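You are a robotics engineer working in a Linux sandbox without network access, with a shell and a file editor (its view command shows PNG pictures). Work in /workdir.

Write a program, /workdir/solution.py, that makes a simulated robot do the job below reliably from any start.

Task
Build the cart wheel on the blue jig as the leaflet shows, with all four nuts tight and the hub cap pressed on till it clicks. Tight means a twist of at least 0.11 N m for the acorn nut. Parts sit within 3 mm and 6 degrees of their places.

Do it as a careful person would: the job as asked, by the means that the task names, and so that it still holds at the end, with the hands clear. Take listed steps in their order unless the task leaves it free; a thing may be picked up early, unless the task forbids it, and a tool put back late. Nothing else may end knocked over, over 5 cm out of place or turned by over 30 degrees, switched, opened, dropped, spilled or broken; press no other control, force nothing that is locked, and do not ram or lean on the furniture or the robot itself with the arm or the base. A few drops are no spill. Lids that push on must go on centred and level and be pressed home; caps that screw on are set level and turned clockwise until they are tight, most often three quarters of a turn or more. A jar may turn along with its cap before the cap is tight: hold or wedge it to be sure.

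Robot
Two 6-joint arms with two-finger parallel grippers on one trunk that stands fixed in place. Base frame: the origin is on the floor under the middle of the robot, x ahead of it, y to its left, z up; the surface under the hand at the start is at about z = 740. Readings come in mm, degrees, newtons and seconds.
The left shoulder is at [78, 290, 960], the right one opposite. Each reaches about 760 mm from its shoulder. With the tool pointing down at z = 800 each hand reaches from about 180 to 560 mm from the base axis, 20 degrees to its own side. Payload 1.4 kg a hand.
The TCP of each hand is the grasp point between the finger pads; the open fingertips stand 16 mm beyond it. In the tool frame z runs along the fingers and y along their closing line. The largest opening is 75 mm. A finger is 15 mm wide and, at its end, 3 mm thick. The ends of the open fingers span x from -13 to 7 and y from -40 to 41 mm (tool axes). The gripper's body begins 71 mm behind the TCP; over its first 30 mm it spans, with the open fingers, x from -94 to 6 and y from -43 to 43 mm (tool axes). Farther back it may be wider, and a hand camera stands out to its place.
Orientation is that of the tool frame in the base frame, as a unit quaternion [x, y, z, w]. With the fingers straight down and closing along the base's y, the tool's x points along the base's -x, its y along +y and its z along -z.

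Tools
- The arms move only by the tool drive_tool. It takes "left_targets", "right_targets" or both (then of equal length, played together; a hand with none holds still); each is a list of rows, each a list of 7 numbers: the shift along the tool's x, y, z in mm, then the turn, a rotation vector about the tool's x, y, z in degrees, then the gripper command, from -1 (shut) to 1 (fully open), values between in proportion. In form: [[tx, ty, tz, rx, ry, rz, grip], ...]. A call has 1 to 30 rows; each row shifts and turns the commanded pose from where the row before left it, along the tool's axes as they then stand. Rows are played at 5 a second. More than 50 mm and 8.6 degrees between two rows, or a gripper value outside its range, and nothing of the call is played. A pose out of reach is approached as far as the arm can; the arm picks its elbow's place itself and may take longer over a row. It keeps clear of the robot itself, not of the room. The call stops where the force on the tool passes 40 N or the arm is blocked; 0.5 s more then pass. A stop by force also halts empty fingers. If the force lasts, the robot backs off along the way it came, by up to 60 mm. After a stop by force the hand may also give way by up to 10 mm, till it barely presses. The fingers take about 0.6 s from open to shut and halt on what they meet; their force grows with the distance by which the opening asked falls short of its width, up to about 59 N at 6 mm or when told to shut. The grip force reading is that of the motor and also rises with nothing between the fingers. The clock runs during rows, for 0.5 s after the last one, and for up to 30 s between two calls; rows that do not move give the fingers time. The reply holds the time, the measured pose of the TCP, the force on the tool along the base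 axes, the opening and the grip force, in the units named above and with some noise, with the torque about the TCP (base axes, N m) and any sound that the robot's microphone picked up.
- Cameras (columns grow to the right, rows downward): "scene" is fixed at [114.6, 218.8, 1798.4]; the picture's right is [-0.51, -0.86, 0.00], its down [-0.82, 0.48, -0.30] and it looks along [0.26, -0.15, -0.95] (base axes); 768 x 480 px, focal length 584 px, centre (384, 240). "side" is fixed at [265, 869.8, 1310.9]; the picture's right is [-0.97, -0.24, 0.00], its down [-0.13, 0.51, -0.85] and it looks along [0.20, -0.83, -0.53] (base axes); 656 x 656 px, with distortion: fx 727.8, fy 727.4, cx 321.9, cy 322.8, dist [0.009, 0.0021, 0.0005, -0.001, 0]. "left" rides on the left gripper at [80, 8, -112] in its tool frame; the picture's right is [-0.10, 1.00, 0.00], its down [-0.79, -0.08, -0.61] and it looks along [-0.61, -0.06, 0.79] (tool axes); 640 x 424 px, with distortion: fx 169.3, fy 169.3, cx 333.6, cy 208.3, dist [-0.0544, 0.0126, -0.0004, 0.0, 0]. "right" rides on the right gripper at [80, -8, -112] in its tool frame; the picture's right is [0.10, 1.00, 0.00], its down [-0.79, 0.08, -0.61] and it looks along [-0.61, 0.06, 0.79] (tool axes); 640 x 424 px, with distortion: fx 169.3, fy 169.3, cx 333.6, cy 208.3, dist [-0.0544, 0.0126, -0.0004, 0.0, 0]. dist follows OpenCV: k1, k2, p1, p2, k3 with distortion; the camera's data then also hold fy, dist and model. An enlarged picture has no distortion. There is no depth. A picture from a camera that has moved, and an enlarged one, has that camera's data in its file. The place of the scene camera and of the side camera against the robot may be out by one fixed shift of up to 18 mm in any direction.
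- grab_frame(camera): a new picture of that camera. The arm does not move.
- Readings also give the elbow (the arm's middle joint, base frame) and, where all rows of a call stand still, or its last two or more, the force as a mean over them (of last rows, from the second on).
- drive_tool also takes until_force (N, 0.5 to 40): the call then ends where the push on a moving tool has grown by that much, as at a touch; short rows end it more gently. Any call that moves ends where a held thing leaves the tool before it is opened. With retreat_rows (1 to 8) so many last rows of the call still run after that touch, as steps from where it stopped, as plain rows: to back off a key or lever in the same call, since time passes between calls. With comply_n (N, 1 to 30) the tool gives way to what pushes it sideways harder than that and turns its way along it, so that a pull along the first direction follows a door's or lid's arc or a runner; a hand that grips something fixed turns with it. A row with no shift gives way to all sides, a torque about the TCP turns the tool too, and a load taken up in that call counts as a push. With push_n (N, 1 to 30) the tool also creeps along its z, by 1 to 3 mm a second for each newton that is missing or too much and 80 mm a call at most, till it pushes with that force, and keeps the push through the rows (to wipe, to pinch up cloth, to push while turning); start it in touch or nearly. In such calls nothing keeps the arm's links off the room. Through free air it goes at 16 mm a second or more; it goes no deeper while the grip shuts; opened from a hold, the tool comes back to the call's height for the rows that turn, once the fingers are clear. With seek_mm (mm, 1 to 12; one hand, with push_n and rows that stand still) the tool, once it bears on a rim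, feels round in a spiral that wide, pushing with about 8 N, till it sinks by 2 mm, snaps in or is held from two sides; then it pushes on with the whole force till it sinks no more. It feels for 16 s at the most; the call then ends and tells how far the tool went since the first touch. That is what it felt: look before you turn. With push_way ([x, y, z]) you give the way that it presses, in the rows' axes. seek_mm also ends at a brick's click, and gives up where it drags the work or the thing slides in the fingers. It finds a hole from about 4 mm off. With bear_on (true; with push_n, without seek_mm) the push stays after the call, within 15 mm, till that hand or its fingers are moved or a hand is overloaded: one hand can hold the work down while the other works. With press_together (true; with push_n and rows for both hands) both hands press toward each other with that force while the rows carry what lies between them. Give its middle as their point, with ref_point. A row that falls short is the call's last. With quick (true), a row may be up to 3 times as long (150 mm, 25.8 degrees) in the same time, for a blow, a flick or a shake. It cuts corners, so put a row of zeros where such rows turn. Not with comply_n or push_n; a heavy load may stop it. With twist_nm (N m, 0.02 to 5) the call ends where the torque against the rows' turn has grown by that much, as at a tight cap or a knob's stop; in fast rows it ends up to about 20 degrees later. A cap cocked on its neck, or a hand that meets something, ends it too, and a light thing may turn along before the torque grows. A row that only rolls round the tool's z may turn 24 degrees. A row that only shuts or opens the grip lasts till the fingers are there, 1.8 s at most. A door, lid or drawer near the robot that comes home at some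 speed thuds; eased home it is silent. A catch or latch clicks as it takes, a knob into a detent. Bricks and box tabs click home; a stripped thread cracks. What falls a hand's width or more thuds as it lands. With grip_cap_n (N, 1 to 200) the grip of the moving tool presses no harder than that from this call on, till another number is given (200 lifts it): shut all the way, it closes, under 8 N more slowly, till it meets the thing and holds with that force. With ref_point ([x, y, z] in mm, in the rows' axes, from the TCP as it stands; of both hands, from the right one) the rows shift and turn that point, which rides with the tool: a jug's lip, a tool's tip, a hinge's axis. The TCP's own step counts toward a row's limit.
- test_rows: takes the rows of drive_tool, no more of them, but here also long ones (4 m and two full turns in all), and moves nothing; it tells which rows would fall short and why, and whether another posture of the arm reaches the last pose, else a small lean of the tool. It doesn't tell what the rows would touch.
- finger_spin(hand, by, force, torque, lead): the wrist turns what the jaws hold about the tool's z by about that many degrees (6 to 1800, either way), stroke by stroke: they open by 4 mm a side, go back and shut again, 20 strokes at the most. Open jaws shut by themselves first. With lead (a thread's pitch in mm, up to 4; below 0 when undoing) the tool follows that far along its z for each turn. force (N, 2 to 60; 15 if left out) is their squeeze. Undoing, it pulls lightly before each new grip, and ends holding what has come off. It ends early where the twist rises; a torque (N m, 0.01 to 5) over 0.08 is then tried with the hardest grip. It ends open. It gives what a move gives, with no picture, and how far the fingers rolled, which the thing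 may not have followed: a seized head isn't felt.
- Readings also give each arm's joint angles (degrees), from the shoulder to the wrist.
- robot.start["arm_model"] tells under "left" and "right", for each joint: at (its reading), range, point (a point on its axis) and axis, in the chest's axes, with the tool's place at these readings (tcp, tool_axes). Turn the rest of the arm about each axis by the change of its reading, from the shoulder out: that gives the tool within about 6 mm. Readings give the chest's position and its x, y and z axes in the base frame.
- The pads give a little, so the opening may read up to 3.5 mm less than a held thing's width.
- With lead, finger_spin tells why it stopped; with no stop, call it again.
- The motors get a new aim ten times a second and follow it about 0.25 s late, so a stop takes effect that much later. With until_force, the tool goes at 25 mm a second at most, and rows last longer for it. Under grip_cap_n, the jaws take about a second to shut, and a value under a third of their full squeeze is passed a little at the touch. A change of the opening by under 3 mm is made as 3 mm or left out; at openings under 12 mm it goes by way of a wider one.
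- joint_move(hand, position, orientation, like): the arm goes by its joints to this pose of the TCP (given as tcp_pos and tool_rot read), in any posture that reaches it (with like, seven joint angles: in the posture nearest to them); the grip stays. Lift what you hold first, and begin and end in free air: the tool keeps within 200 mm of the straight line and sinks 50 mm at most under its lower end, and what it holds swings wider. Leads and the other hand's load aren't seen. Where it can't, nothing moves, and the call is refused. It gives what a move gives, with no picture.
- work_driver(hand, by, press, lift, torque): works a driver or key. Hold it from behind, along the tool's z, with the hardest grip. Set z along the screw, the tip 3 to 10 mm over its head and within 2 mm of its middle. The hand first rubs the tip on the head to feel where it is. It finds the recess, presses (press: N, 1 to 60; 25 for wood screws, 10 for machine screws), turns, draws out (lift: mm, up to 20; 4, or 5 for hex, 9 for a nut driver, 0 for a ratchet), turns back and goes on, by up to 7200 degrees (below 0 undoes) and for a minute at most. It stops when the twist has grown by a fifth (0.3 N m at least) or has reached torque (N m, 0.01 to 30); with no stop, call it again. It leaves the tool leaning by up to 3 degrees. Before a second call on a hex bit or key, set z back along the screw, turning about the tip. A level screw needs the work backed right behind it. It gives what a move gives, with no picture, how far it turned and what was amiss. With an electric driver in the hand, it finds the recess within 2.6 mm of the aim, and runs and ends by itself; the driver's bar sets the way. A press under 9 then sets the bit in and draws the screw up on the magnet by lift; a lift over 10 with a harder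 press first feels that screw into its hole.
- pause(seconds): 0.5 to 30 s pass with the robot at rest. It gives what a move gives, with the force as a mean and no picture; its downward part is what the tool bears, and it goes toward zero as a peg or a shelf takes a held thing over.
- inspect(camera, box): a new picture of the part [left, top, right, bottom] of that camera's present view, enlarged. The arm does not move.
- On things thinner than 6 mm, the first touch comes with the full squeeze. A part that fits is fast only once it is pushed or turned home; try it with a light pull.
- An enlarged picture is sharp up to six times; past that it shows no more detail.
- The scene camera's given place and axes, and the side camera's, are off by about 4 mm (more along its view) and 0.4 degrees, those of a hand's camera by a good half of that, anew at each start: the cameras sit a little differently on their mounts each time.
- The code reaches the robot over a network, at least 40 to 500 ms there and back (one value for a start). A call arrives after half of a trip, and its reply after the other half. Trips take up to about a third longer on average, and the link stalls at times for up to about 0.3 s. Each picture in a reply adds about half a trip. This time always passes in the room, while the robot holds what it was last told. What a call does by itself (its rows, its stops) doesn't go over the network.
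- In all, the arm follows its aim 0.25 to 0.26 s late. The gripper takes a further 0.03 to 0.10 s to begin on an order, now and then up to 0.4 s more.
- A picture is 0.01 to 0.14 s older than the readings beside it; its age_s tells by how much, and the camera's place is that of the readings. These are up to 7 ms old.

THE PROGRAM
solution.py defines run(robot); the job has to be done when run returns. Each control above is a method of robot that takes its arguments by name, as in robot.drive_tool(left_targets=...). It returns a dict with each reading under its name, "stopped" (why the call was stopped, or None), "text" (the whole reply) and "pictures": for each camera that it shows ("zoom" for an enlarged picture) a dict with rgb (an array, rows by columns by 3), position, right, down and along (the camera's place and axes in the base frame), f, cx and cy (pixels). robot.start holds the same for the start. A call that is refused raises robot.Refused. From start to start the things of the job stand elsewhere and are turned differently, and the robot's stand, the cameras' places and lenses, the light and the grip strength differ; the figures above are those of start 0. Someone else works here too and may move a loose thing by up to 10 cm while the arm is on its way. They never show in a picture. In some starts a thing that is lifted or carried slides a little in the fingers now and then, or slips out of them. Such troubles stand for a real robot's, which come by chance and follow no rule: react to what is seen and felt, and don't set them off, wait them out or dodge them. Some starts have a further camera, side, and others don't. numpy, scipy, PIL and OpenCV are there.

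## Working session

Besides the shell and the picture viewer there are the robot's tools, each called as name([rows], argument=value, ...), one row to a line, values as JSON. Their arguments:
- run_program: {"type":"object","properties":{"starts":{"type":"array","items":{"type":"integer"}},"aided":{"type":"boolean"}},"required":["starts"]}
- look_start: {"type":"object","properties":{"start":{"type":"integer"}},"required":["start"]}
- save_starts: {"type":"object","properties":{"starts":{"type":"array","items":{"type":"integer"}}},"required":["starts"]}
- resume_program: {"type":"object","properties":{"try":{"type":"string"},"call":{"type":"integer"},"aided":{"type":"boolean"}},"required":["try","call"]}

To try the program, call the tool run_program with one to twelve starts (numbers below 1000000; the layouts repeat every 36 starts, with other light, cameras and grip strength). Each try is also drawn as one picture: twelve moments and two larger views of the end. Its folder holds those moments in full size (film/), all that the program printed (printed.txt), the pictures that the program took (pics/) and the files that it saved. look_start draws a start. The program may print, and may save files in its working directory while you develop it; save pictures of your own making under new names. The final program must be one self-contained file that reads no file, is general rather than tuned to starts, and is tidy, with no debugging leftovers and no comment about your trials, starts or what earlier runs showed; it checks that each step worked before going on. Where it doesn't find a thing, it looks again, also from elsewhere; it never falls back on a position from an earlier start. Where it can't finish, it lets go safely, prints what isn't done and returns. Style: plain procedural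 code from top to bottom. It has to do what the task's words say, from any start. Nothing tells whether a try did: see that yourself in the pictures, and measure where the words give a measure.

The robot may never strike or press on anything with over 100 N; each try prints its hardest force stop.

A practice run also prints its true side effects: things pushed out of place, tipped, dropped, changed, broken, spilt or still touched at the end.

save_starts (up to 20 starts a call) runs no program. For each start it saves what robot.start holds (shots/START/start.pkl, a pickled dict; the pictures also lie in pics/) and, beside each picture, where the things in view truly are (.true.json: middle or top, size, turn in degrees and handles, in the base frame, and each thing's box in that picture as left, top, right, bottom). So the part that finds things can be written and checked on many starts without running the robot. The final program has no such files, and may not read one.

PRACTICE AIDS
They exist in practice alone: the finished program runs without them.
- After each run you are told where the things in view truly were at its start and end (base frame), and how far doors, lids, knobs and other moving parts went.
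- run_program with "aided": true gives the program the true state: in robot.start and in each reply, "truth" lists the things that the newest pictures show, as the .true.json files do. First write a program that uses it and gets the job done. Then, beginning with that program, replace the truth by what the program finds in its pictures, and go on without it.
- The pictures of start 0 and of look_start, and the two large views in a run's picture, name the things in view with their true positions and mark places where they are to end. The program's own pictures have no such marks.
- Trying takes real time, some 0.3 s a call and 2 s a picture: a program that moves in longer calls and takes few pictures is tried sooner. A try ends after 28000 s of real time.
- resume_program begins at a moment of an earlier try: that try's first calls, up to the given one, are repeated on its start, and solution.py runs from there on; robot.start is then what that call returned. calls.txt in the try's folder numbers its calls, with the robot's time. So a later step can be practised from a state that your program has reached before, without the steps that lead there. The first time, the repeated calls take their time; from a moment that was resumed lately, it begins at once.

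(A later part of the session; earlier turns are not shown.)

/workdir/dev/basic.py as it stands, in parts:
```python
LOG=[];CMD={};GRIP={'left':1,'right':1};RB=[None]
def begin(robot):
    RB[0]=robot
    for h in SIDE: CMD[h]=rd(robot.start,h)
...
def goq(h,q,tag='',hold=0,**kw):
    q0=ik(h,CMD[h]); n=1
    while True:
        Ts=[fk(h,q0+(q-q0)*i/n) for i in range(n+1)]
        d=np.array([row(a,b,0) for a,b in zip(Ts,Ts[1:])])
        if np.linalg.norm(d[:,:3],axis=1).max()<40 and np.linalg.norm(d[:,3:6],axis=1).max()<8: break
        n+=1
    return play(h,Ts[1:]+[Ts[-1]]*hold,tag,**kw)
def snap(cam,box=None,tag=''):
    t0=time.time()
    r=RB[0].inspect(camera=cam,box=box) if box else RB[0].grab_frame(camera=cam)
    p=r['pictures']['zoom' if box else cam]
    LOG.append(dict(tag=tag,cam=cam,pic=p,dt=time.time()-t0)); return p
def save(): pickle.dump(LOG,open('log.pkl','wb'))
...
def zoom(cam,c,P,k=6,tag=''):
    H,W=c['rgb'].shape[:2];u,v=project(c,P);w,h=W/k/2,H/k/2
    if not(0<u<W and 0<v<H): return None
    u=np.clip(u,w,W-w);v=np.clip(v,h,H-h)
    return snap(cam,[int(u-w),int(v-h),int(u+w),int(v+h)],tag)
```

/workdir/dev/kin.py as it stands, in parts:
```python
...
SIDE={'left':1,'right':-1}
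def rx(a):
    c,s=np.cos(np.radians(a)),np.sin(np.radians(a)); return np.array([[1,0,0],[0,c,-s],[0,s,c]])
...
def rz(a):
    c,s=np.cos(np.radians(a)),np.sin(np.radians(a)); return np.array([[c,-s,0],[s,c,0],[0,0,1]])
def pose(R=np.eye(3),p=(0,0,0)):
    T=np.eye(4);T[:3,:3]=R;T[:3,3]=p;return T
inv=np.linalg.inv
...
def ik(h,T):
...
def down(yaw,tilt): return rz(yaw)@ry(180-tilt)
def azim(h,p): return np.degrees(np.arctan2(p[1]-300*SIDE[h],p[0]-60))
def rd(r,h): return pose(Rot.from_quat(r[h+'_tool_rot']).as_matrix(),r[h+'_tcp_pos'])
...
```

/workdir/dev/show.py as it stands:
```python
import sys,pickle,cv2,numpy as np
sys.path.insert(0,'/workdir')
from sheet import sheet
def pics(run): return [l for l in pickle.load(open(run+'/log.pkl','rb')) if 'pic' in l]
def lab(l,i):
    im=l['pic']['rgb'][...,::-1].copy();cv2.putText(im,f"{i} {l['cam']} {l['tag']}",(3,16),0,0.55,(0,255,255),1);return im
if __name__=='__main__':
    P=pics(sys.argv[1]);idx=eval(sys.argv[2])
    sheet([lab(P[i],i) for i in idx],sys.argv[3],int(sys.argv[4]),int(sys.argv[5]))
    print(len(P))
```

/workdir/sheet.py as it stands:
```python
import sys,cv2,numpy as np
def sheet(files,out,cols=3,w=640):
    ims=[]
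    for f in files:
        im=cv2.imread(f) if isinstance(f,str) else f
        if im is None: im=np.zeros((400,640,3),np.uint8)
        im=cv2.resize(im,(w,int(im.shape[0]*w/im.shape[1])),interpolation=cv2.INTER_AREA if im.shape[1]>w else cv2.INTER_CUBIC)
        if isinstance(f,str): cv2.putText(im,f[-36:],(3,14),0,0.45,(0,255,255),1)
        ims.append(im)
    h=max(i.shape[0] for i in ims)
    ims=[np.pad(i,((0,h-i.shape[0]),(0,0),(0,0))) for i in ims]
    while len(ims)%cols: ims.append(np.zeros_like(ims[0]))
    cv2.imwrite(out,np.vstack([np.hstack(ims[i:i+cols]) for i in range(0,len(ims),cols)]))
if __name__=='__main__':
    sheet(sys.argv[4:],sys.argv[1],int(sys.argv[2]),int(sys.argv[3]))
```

View /workdir/v/a.png

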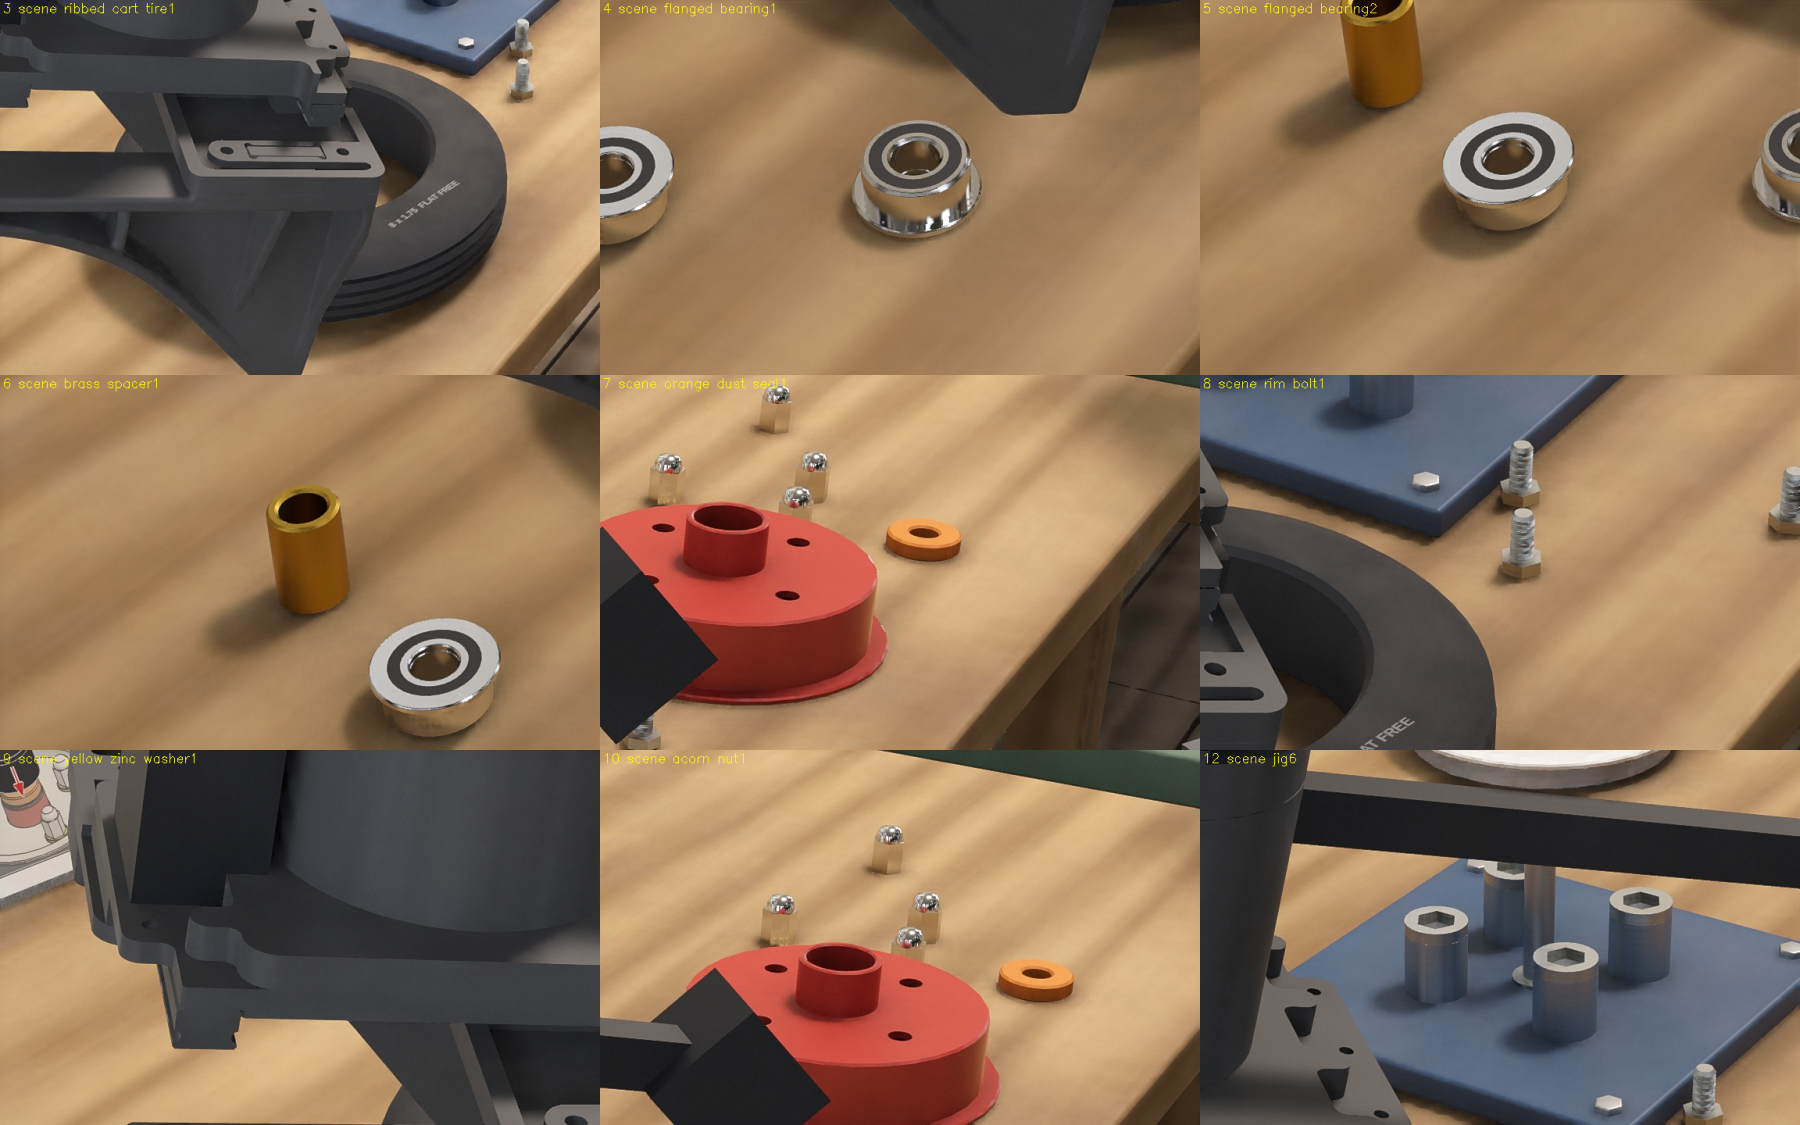

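View /workdir/v/b.png

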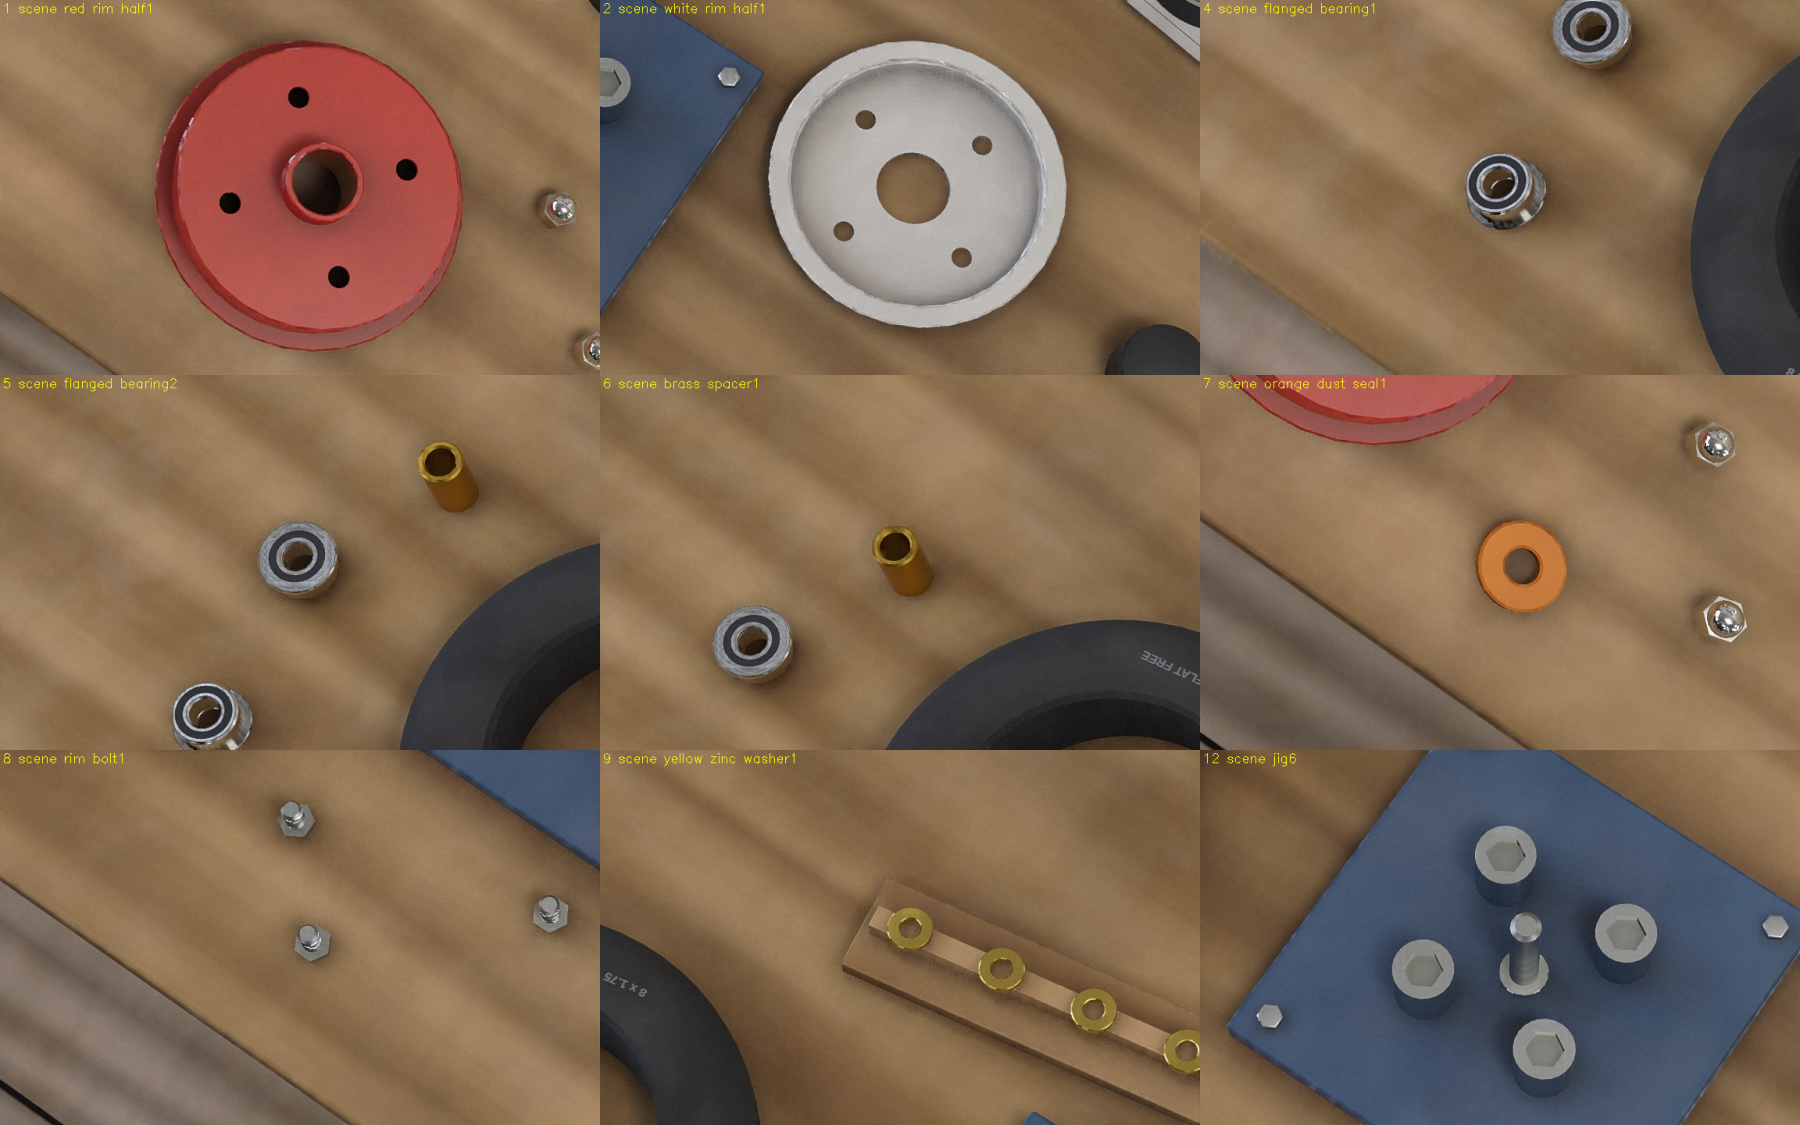

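```bash
cd /workdir; cat > dev/vis.py <<'E'
def campose(c): return pose(np.array([c['right'],c['down'],c['along']]).T,c['position'])
def ortho(T):
    u,_,v=np.linalg.svd(T[:3,:3]); return pose(u@v,T[:3,3])
def apply(T,P): return np.asarray(P,float)@T[:3,:3].T+T[:3,3]
def pix(c,Q):
    z=np.maximum(Q[...,2],1e-3);x=Q[...,0]/z;y=Q[...,1]/z
    if 'dist' in c:
        k1,k2,p1,p2,k3=c['dist'];r2=x*x+y*y;g=1+r2*(k1+r2*(k2+r2*k3))
        x,y=x*g+2*p1*x*y+p2*(r2+2*x*x),y*g+p1*(r2+2*y*y)+2*p2*x*y
    return np.stack([x*c['f']+c['cx'],y*c.get('fy',c['f'])+c['cy']],-1)
def delta(x): return pose(Rot.from_rotvec(x[3:6],degrees=True).as_matrix(),x[:3])
def ring(r,z,at=(0,0),n=36):
    a=(np.arange(n)+.5)*2*np.pi/n;c,s=np.cos(a),np.sin(a)
    return np.c_[at[0]+r*c,at[1]+r*s,np.full(n,z)],np.c_[-s,c,np.zeros(n)]
def line(a,b,n=6):
    a,b=np.array(a,float),np.array(b,float);t=(np.arange(n)[:,None]+1)/(n+1)
    return a+t*(b-a),np.tile((b-a)/np.linalg.norm(b-a),(n,1))
def join(L): return np.vstack([l[0] for l in L]),np.vstack([l[1] for l in L])
def corners(k,af,z,at=(0,0),turn=0):
    a=np.radians(turn+(np.arange(k)+.5)*360/k);r=af/2/np.cos(np.pi/k)
    return np.c_[at[0]+r*np.cos(a),at[1]+r*np.sin(a),np.full(k,z)]
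def polygon(k,af,z,at=(0,0),turn=0,n=4):
    C=corners(k,af,z,at,turn);return join([line(C[i-1],C[i],n) for i in range(k)])
def flanks(r,z0,z1,eye,at=(0,0),n=6):
    d=eye[:2]-at;a=np.arctan2(d[1],d[0]);b=np.arccos(min(1,r/np.hypot(*d)))
    return join([line((at[0]+r*np.cos(t),at[1]+r*np.sin(t),z0),(at[0]+r*np.cos(t),at[1]+r*np.sin(t),z1),n) for t in (a-b,a+b)])
def hidden(P,eye,solids):
    out=np.zeros(len(P),bool);D=eye-P;A=(D[:,:2]**2).sum(1)+1e-9;dz=np.where(np.abs(D[:,2])<1e-6,1e-6,D[:,2])
    for x,y,r,z0,z1 in solids:
        ta,tb=(z0+.15-P[:,2])/dz,(z1-.15-P[:,2])/dz;lo,hi=np.maximum(np.minimum(ta,tb),0),np.minimum(np.maximum(ta,tb),1)
        o=P[:,:2]-(x,y);t=np.clip(-(o*D[:,:2]).sum(1)/A,lo,np.maximum(lo,hi))
        out|=(hi>lo)&(np.linalg.norm(o+t[:,None]*D[:,:2],axis=1)<r-.15)
    return out
def grads(c,s):
    key=('g',s)
    if key not in c:
        im=cv2.GaussianBlur(np.sqrt(c['rgb'].astype('f4')+8)*16,(0,0),s)
        c[key]=(cv2.Sobel(im,-1,1,0,scale=1/8),cv2.Sobel(im,-1,0,1,scale=1/8))
    return c[key]
def across(c,s,U,N):
    gx,gy=grads(c,s);u,v=U[...,0].astype('f4'),U[...,1].astype('f4')
    g=cv2.remap(gx,u,v,cv2.INTER_LINEAR)*N[...,:1]+cv2.remap(gy,u,v,cv2.INTER_LINEAR)*N[...,1:]
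    return np.linalg.norm(g,axis=-1)*s
def normals(c,Q,T):
    U=pix(c,Q);d=pix(c,Q+.05*T)-U;d/=np.linalg.norm(d,axis=1,keepdims=True)+1e-12
    return U,np.c_[-d[:,1],d[:,0]]
def fit(views,scene,x0,sig,reach=(12,6,3,2,2),floor=2.5):
    """scene(x,i) -> points, tangents (camera frame), visible."""
    x=np.array(x0,float);x0=x.copy();sig=np.array(sig,float);free=np.flatnonzero(sig>0)
    for R in reach:
        rows=[];info=[]
        for i,c in enumerate(views):
            Q,T,ok=scene(x,i);U,N=normals(c,Q,T);H,W=c['rgb'].shape[:2]
            ok=ok&(Q[:,2]>20)&(U[:,0]>3)&(U[:,0]<W-4)&(U[:,1]>3)&(U[:,1]<H-4)
            if not ok.any(): info.append((U[ok],U[ok],np.zeros(0)));continue
            U,N=U[ok],N[ok];s=1.0 if R<5 else 1.5 if R<10 else 2.5;k=np.arange(-2*R-2,2*R+3)*.5
            g=across(c,s,U[:,None]+k[None,:,None]*N[:,None],N[:,None])
            top=(g[:,1:-1]>=g[:,2:])&(g[:,1:-1]>g[:,:-2])
            sc=top*np.minimum(g[:,1:-1],4*floor)*np.exp(-.5*(k[1:-1]/R*1.3)**2);j=sc.argmax(1)+1;a=np.arange(len(j))
            l,m,r=g[a,j-1],g[a,j],g[a,j+1];d=k[j]+.25*np.clip((l-r)/(l-2*m+r-1e-9),-1,1)
            w=np.clip(m/floor-.6,0,1)*(sc.max(1)>0)
            J=np.array([((pix(c,scene(x+1e-2*np.eye(len(x))[p],i)[0][ok])-U)*N).sum(1)/1e-2 for p in free]).T
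            rows.append((J,d,w));info.append((U,U+d[:,None]*N,w))
        if not rows: return x,0,info,None
        J,d,w=(np.concatenate(a) for a in zip(*rows));dx=np.zeros(len(free));b=max(R/3,.6)
        for _ in range(6):
            W=w/(1+((d-J@dx)/b)**2)**2/b**2
            Hs=J.T@(J*W[:,None])+np.diag(sig[free]**-2.);dx=np.linalg.solve(Hs,J.T@(W*d)+(x0-x)[free]/sig[free]**2)
        x[free]+=dx
    return x,float((w*(np.abs(d-J@dx)<1.2)).mean()),info,np.linalg.inv(Hs)
def placed(shape,T):
    eye=inv(T)[:3,3];(P,Tn),solids=shape(eye)
    return apply(T,P),Tn@T[:3,:3].T,~hidden(P,eye,solids)
def overlay(c,info,k=1,crop=False):
    im=cv2.resize(c['rgb'][...,::-1],None,fx=k,fy=k,interpolation=cv2.INTER_CUBIC)
    for u,m,w in zip(*info):
        cv2.circle(im,tuple(int(v) for v in (u+.5)*k*8-4),9,(0,255,0) if w>.5 and np.linalg.norm(u-m)<1.2 else (255,0,255),-1,cv2.LINE_AA,3)
    if crop and len(info[0]):
        lo,hi=info[0].min(0)*k,info[0].max(0)*k;m=(lo+hi)/2;s=int((hi-lo).max()*.65+10)
        im=cv2.getRectSubPix(im,(2*s,2*s),(float(m[0]),float(m[1])))
    return im
E
cat > dev/m1.py <<'E'
exec(open('dev/kin.py').read());exec(open('dev/vis.py').read());exec(open('dev/show.py').read().split('if __name')[0])
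import glob
runs=['runs/006_start6','runs/006_start13','runs/006_start15']
ims=[]
for r in runs:
    P=pics(r)
    ims+=[lab(l,i) for i,l in enumerate(P) if l['tag']=='jig']
sheet(ims,'v/a.png',3,600)
E
python3 dev/m1.py; python3 dev/show.py runs/006_start15 "[15,16,17,18,19,20,21,22,23,24,26,27]" v/b.png 4 450
```

```text
28
```

View /workdir/v/a.png

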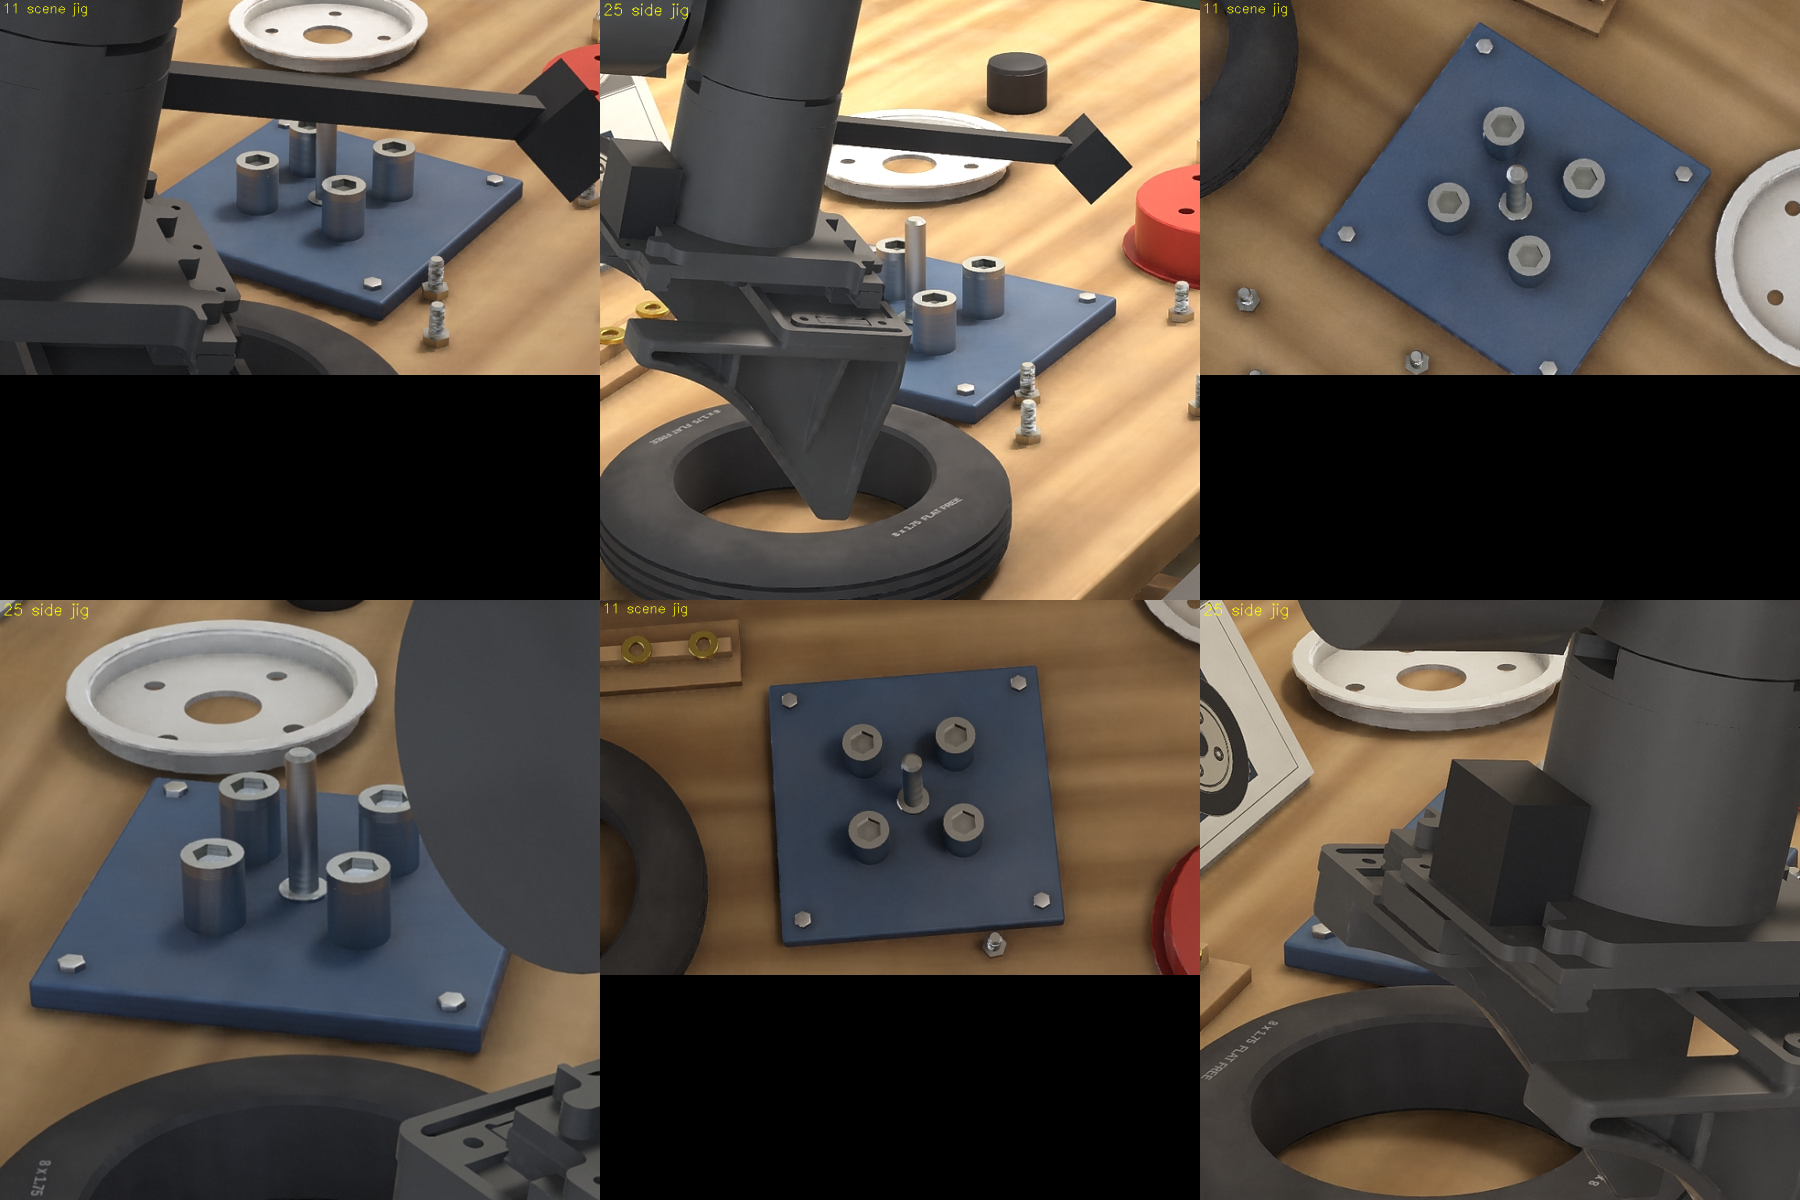

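```bash
cd /workdir; cat >> dev/basic.py <<'E'
LO=np.array([-140,-80,18,-84,6,-112.]);HI=np.array([165,112,170,84,174,112.])
def handcam(h,r):
    s=RB[0].start;c=dict(s['pictures'][h]);M=rd(r,h)@inv(rd(s,h))
    c['position']=M[:3,:3]@c['position']+M[:3,3]
    for k in('right','down','along'): c[k]=M[:3,:3]@c[k]
    return c
E
cat > dev/e4.py <<'E'
def run(robot):
    begin(robot)
    park=np.array([-55,0,110,55,90,0.])
    for h in SIDE: goq(h,park)
    J=np.array([512,45,770.])
    for cam in ('scene','side'):
        if cam in robot.start['pictures']:
            c=snap(cam,tag='full'); zoom(cam,c,J,3.5,'jig')
    rng=np.random.default_rng(1)
    for h in SIDE:
        s=SIDE[h]
        def look(tag,r):
            c=handcam(h,r); d=np.linalg.norm(c['position']-J)
            zoom(h,c,J,np.clip(d/95,1.6,5),tag)
        p=np.array([490,45+10*s,870.]);q0=ik(h,pose(down(azim(h,p),28),p))
        goq(h,ik(h,pose(down(0,20),(400,250*s,930))))
        look('arrive',goq(h,q0,'arrive',hold=1))
        for j in range(6):
            for d in (3,0,-3,0): look(f'bl{j}',goq(h,q0+d*np.eye(6)[j],f'bl{j}',hold=1))
        n=0
        while n<36:
            p=np.array([rng.uniform(400,560),45+s*rng.uniform(-50,60),rng.uniform(855,930)]) if n<24 else np.array([rng.uniform(330,600),s*rng.uniform(150,470),rng.uniform(850,930)])
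            T=pose(down(azim(h,p)+rng.uniform(-45,45),rng.uniform(5,42))@rx(rng.uniform(-12,12)),p);q=ik(h,T)
            if q is None or (q<LO).any() or (q>HI).any() or q[2]<30: continue
            cam=T@[80,0,-112,1]
            v=inv(T)@[*J,1]-[80,0,-112,1];v=v[:3]/np.linalg.norm(v[:3])
            if cam[2]<880 or v@[-.61,0,.79]<.62 or (v@[-.79,0,-.61]>0.05 and abs(v[1])<.55): continue
            n+=1;look('rand',goq(h,q,'rand',hold=1))
        goq(h,ik(h,pose(down(0,20),(400,250*s,930))));goq(h,park)
    LOG.append(dict(tag='start',start=robot.start))
    save()
E
cat dev/kin.py dev/basic.py dev/e4.py > solution.py
```

```text
(no output)
```

run_program(starts=[13,15,1,3])

```text
start 13: the program ran to its end; ended at 284 s after 256 calls; force stops 0; side effects: none; picture: runs/007_start13/film.png
truly, at the start (base frame, mm): red rim half middle [406.0, -217.0, 766.0], turned -90.0 degrees; white rim half middle [589.0, -148.0, 748.0], turned -69.0 degrees; ribbed cart tire middle [456.0, 272.0, 761.0], turned -81.0 degrees; flanged bearing middle [376.0, 445.0, 746.0], turned -65.0 degrees; flanged bearing middle [452.0, 458.0, 746.0], turned -5.0 degrees; brass spacer middle [515.0, 428.0, 754.0], turned -62.0 degrees; orange dust seal middle [342.0, -324.0, 744.0], turned -92.0 degrees; rim bolt middle [338.0, 89.0, 751.0], turned -121.0 degrees; yellow zinc washer middle [629.0, 195.0, 758.0], turned -81.0 degrees; rim bolt middle [374.0, 124.0, 751.0], turned -89.0 degrees; yellow zinc washer middle [636.0, 154.0, 758.0], turned -81.0 degrees; rim bolt middle [373.0, -34.0, 751.0], turned -82.0 degrees; yellow zinc washer middle [642.0, 112.0, 758.0], turned -81.0 degrees; rim bolt middle [399.0, 19.0, 751.0], turned -59.0 degrees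; yellow zinc washer middle [649.0, 71.0, 758.0], turned -81.0 degrees; acorn nut middle [462.0, -313.0, 751.0], turned -14.0 degrees
truly, at the end (base frame, mm): red rim half middle [406.0, -217.0, 766.0], turned -90.0 degrees; white rim half middle [589.0, -148.0, 748.0], turned -69.0 degrees; ribbed cart tire middle [456.0, 272.0, 761.0], turned -81.0 degrees; flanged bearing middle [376.0, 445.0, 746.0], turned -65.0 degrees; flanged bearing middle [452.0, 458.0, 746.0], turned -5.0 degrees; brass spacer middle [515.0, 428.0, 754.0], turned -62.0 degrees; orange dust seal middle [342.0, -324.0, 744.0], turned -92.0 degrees; rim bolt middle [338.0, 89.0, 751.0], turned -121.0 degrees; yellow zinc washer middle [629.0, 195.0, 758.0], turned -81.0 degrees; rim bolt middle [374.0, 124.0, 751.0], turned -89.0 degrees; yellow zinc washer middle [636.0, 154.0, 758.0], turned -81.0 degrees; rim bolt middle [373.0, -34.0, 751.0], turned -82.0 degrees; yellow zinc washer middle [642.0, 112.0, 758.0], turned -81.0 degrees; rim bolt middle [399.0, 19.0, 751.0], turned -59.0 degrees; yellow zinc washer middle [649.0, 71.0, 758.0], turned -81.0 degrees; acorn nut middle [462.0, -313.0, 751.0], turned -14.0 degrees

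start 15: the program ran to its end; ended at 214 s after 256 calls; force stops 0; side effects: none; picture: runs/007_start15/film.png
truly, at the start (base frame, mm): red rim half middle [408.0, -181.0, 766.0], turned -70.0 degrees; white rim half middle [661.0, -196.0, 748.0], turned -93.0 degrees; ribbed cart tire middle [466.0, 255.0, 761.0], turned -95.0 degrees; flanged bearing middle [373.0, 459.0, 746.0], turned -114.0 degrees; flanged bearing middle [427.0, 455.0, 746.0], turned 0.0 degrees; brass spacer middle [543.0, 421.0, 754.0], turned -116.0 degrees; orange dust seal middle [338.0, -341.0, 744.0], turned -83.0 degrees; rim bolt middle [415.0, -16.0, 751.0], turned -53.0 degrees; yellow zinc washer middle [623.0, 275.0, 758.0], turned -90.0 degrees; rim bolt middle [322.0, -43.0, 751.0], turned -63.0 degrees; yellow zinc washer middle [623.0, 233.0, 758.0], turned -90.0 degrees; rim bolt middle [358.0, -22.0, 751.0], turned -112.0 degrees; yellow zinc washer middle [623.0, 191.0, 758.0], turned -90.0 degrees; rim bolt middle [384.0, 36.0, 751.0], turned -85.0 degrees; yellow zinc washer middle [623.0, 149.0, 758.0], turned -90.0 degrees; acorn nut middle [450.0, -334.0, 751.0], turned 6.0 degrees
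truly, at the end (base frame, mm): red rim half middle [408.0, -181.0, 766.0], turned -70.0 degrees; white rim half middle [661.0, -196.0, 748.0], turned -93.0 degrees; ribbed cart tire middle [466.0, 255.0, 761.0], turned -95.0 degrees; flanged bearing middle [373.0, 459.0, 746.0], turned -114.0 degrees; flanged bearing middle [427.0, 455.0, 746.0], turned 0.0 degrees; brass spacer middle [543.0, 421.0, 754.0], turned -116.0 degrees; orange dust seal middle [338.0, -341.0, 744.0], turned -83.0 degrees; rim bolt middle [415.0, -16.0, 751.0], turned -53.0 degrees; yellow zinc washer middle [623.0, 275.0, 758.0], turned -90.0 degrees; rim bolt middle [322.0, -43.0, 751.0], turned -63.0 degrees; yellow zinc washer middle [623.0, 233.0, 758.0], turned -90.0 degrees; rim bolt middle [358.0, -22.0, 751.0], turned -112.0 degrees; yellow zinc washer middle [623.0, 191.0, 758.0], turned -90.0 degrees; rim bolt middle [384.0, 36.0, 751.0], turned -85.0 degrees; yellow zinc washer middle [623.0, 149.0, 758.0], turned -90.0 degrees; acorn nut middle [450.0, -334.0, 751.0], turned 6.0 degrees

start 1: the program ran to its end; ended at 235 s after 256 calls; force stops 0; side effects: none; picture: runs/007_start1/film.png
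truly, at the start (base frame, mm): red rim half middle [421.0, -203.0, 766.0], turned -92.0 degrees; white rim half middle [633.0, -236.0, 748.0], turned -94.0 degrees; ribbed cart tire middle [442.0, 274.0, 761.0], turned -95.0 degrees; flanged bearing middle [349.0, 461.0, 746.0], turned -104.0 degrees; flanged bearing middle [537.0, 448.0, 746.0], turned -11.0 degrees; brass spacer middle [615.0, 463.0, 754.0], turned -91.0 degrees; orange dust seal middle [404.0, -345.0, 744.0], turned -88.0 degrees; rim bolt middle [397.0, 26.0, 751.0], turned -107.0 degrees; yellow zinc washer middle [624.0, 265.0, 758.0], turned -83.0 degrees; rim bolt middle [351.0, 27.0, 751.0], turned -72.0 degrees; yellow zinc washer middle [628.0, 223.0, 758.0], turned -83.0 degrees; rim bolt middle [381.0, 97.0, 751.0], turned -79.0 degrees; yellow zinc washer middle [633.0, 181.0, 758.0], turned -83.0 degrees; rim bolt middle [486.0, -96.0, 751.0], turned -93.0 degrees; yellow zinc washer middle [638.0, 140.0, 758.0], turned -83.0 degrees; acorn nut middle [457.0, -306.0, 751.0], turned -21.0 degrees
truly, at the end (base frame, mm): red rim half middle [421.0, -203.0, 766.0], turned -92.0 degrees; white rim half middle [633.0, -236.0, 748.0], turned -94.0 degrees; ribbed cart tire middle [442.0, 274.0, 761.0], turned -95.0 degrees; flanged bearing middle [349.0, 461.0, 746.0], turned -104.0 degrees; flanged bearing middle [537.0, 448.0, 746.0], turned -11.0 degrees; brass spacer middle [615.0, 463.0, 754.0], turned -91.0 degrees; orange dust seal middle [404.0, -345.0, 744.0], turned -88.0 degrees; rim bolt middle [397.0, 26.0, 751.0], turned -107.0 degrees; yellow zinc washer middle [624.0, 265.0, 758.0], turned -83.0 degrees; rim bolt middle [351.0, 27.0, 751.0], turned -72.0 degrees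; yellow zinc washer middle [628.0, 223.0, 758.0], turned -83.0 degrees; rim bolt middle [381.0, 97.0, 751.0], turned -79.0 degrees; yellow zinc washer middle [633.0, 181.0, 758.0], turned -83.0 degrees; rim bolt middle [486.0, -96.0, 751.0], turned -93.0 degrees; yellow zinc washer middle [638.0, 140.0, 758.0], turned -83.0 degrees; acorn nut middle [457.0, -306.0, 751.0], turned -21.0 degrees

start 3: the program ran to its end; ended at 310 s after 256 calls; force stops 0; side effects: none; picture: runs/007_start3/film.png
truly, at the start (base frame, mm): red rim half middle [383.0, -173.0, 766.0], turned -85.0 degrees; white rim half middle [598.0, -157.0, 748.0], turned -76.0 degrees; ribbed cart tire middle [417.0, 300.0, 761.0], turned -87.0 degrees; flanged bearing middle [337.0, 469.0, 746.0], turned -110.0 degrees; flanged bearing middle [482.0, 442.0, 746.0], turned 9.0 degrees; brass spacer middle [591.0, 460.0, 754.0], turned -108.0 degrees; orange dust seal middle [371.0, -324.0, 744.0], turned -114.0 degrees; rim bolt middle [322.0, 89.0, 751.0], turned -116.0 degrees; yellow zinc washer middle [668.0, 258.0, 758.0], turned -96.0 degrees; rim bolt middle [417.0, 106.0, 751.0], turned -110.0 degrees; yellow zinc washer middle [663.0, 216.0, 758.0], turned -96.0 degrees; rim bolt middle [401.0, 33.0, 751.0], turned -60.0 degrees; yellow zinc washer middle [658.0, 174.0, 758.0], turned -96.0 degrees; rim bolt middle [350.0, -7.0, 751.0], turned -71.0 degrees; yellow zinc washer middle [654.0, 133.0, 758.0], turned -96.0 degrees; acorn nut middle [530.0, -269.0, 751.0], turned 32.0 degrees
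truly, at the end (base frame, mm): red rim half middle [383.0, -173.0, 766.0], turned -85.0 degrees; white rim half middle [598.0, -157.0, 748.0], turned -76.0 degrees; ribbed cart tire middle [417.0, 300.0, 761.0], turned -87.0 degrees; flanged bearing middle [337.0, 469.0, 746.0], turned -110.0 degrees; flanged bearing middle [482.0, 442.0, 746.0], turned 9.0 degrees; brass spacer middle [591.0, 460.0, 754.0], turned -108.0 degrees; orange dust seal middle [371.0, -324.0, 744.0], turned -114.0 degrees; rim bolt middle [322.0, 89.0, 751.0], turned -116.0 degrees; yellow zinc washer middle [668.0, 258.0, 758.0], turned -96.0 degrees; rim bolt middle [417.0, 106.0, 751.0], turned -110.0 degrees; yellow zinc washer middle [663.0, 216.0, 758.0], turned -96.0 degrees; rim bolt middle [401.0, 33.0, 751.0], turned -60.0 degrees; yellow zinc washer middle [658.0, 174.0, 758.0], turned -96.0 degrees; rim bolt middle [350.0, -7.0, 751.0], turned -71.0 degrees; yellow zinc washer middle [654.0, 133.0, 758.0], turned -96.0 degrees; acorn nut middle [530.0, -269.0, 751.0], turned 32.0 degrees
```

```bash
cd /workdir; df -h . | tail -1; cat runs/007*/printed.txt | head; cat >> dev/vis.py <<'E'
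def sweep(c,Q,T,shifts,s=2.0,floor=2.5):
    """Edge score of the points Q for each shift (camera frame)."""
    _,N=normals(c,Q,T);out=[]
    for i in range(0,len(shifts),4000):
        U=pix(c,Q[None]+shifts[i:i+4000,None]);out.append(np.minimum(across(c,s,U,N[None]),3*floor).mean(1))
    return np.concatenate(out)/(3*floor)
E
cat > dev/m2.py <<'E'
exec(open('dev/kin.py').read());exec(open('dev/vis.py').read());exec(open('dev/show.py').read().split('if __name')[0])
D0=dict(W=170,zp=10,cb=73,cbaf=10,cbz=14,pr=29,pod=12.2,pz=42,haf=15,pinr=6,pinz=72,tipr=4,colr=10,colz=12,tipz=74)
def jig(D):
    def shape(eye):
        L=[polygon(4,D['W'],D['zp'],n=14)];S=[(0,0,D['pinr'],0,D['pinz'])]
        for a in (-1,1):
            for b in (-1,1):
                at=(a*D['pr'],b*D['pr'])
                L+=[ring(D['pod'],D['pz'],at,24),polygon(6,D['haf'],D['pz'],at,30,3),polygon(6,D['cbaf'],D['cbz'],(a*D['cb'],b*D['cb']),0,1),flanks(D['pod'],D['zp'],D['pz'],eye,at,3)]
                S.append((*at,D['pod'],0,D['pz']))
        L+=[flanks(D['pinr'],D['zp'],D['pinz'],eye,n=10),ring(D['tipr'],D['tipz'],n=10),ring(D['pinr'],D['pinz'],n=10),ring(D['colr'],D['colz'],n=16)]
        return join(L),S
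    return shape
def findjig(c,D,guess,span=50,step=1.5,yaws=range(-8,9,2)):
    best=(0,);Ci=inv(ortho(campose(c)));g=np.arange(-span,span+1,step);G=np.array([(a,b,0) for a in g for b in g])
    for y in yaws:
        Q,T,ok=placed(jig(D),Ci@pose(rz(guess[2]+y),(*guess[:2],740)));sc=sweep(c,Q[ok],T[ok],G@Ci[:3,:3].T,2.5)
        if sc.max()>best[0]: best=(sc.max(),*(G[sc.argmax()][:2]+guess[:2]),y+guess[2])
    return best
if __name__=='__main__':
  ims=[]
  for s in (13,15):
    P=pics(f'runs/007_start{s}')
    for l in [P[1],P[4],P[33]]:
        c=l['pic'];b=findjig(c,D0,(512,40,0));Ci=inv(ortho(campose(c)))
        T0=pose(rz(b[3]),(b[1],b[2],740))
        k=1 if l['cam'] in SIDE else 0
        x,q,info,_=fit([c],lambda x,i:placed(jig(D0),Ci@T0@delta(x)),np.zeros(6),[10,10,10*k,4*k,4*k,4])
        print(s,l['cam'],np.array(b),x,q);ims.append(overlay(c,info[0]))
  sheet(ims,'v/a.png',3,640)
E
python3 dev/m2.py
```

```text
/dev/vda        252G  2.3G   79G   3% /
13 scene [  0.99 514.5   23.     0.  ] [0.   0.5  0.   0.   0.   0.32] 0.657591578849019
13 left [  0.94 513.    20.     0.  ] [ 1.07 -1.63 -3.82  0.25  0.02 -0.41] 0.7201993710829824
13 left [  0.93 513.    20.     0.  ] [ 2.21 -0.12 -2.08  0.38 -0.2  -0.12] 0.6937790210320423
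15 scene [  0.95 514.5   26.     0.  ] [ 0.03  0.5   0.    0.    0.   -0.07] 0.703942250830889
15 left [  0.88 507.    27.5    0.  ] [ 2.54 -4.75 -7.82 -0.67  2.57 -1.08] 0.7228280209658094
15 left [  0.84 510.    27.5    0.  ] [ 0.72 -1.42 -6.96 -0.05  2.33 -0.17] 0.6706409504781308
```

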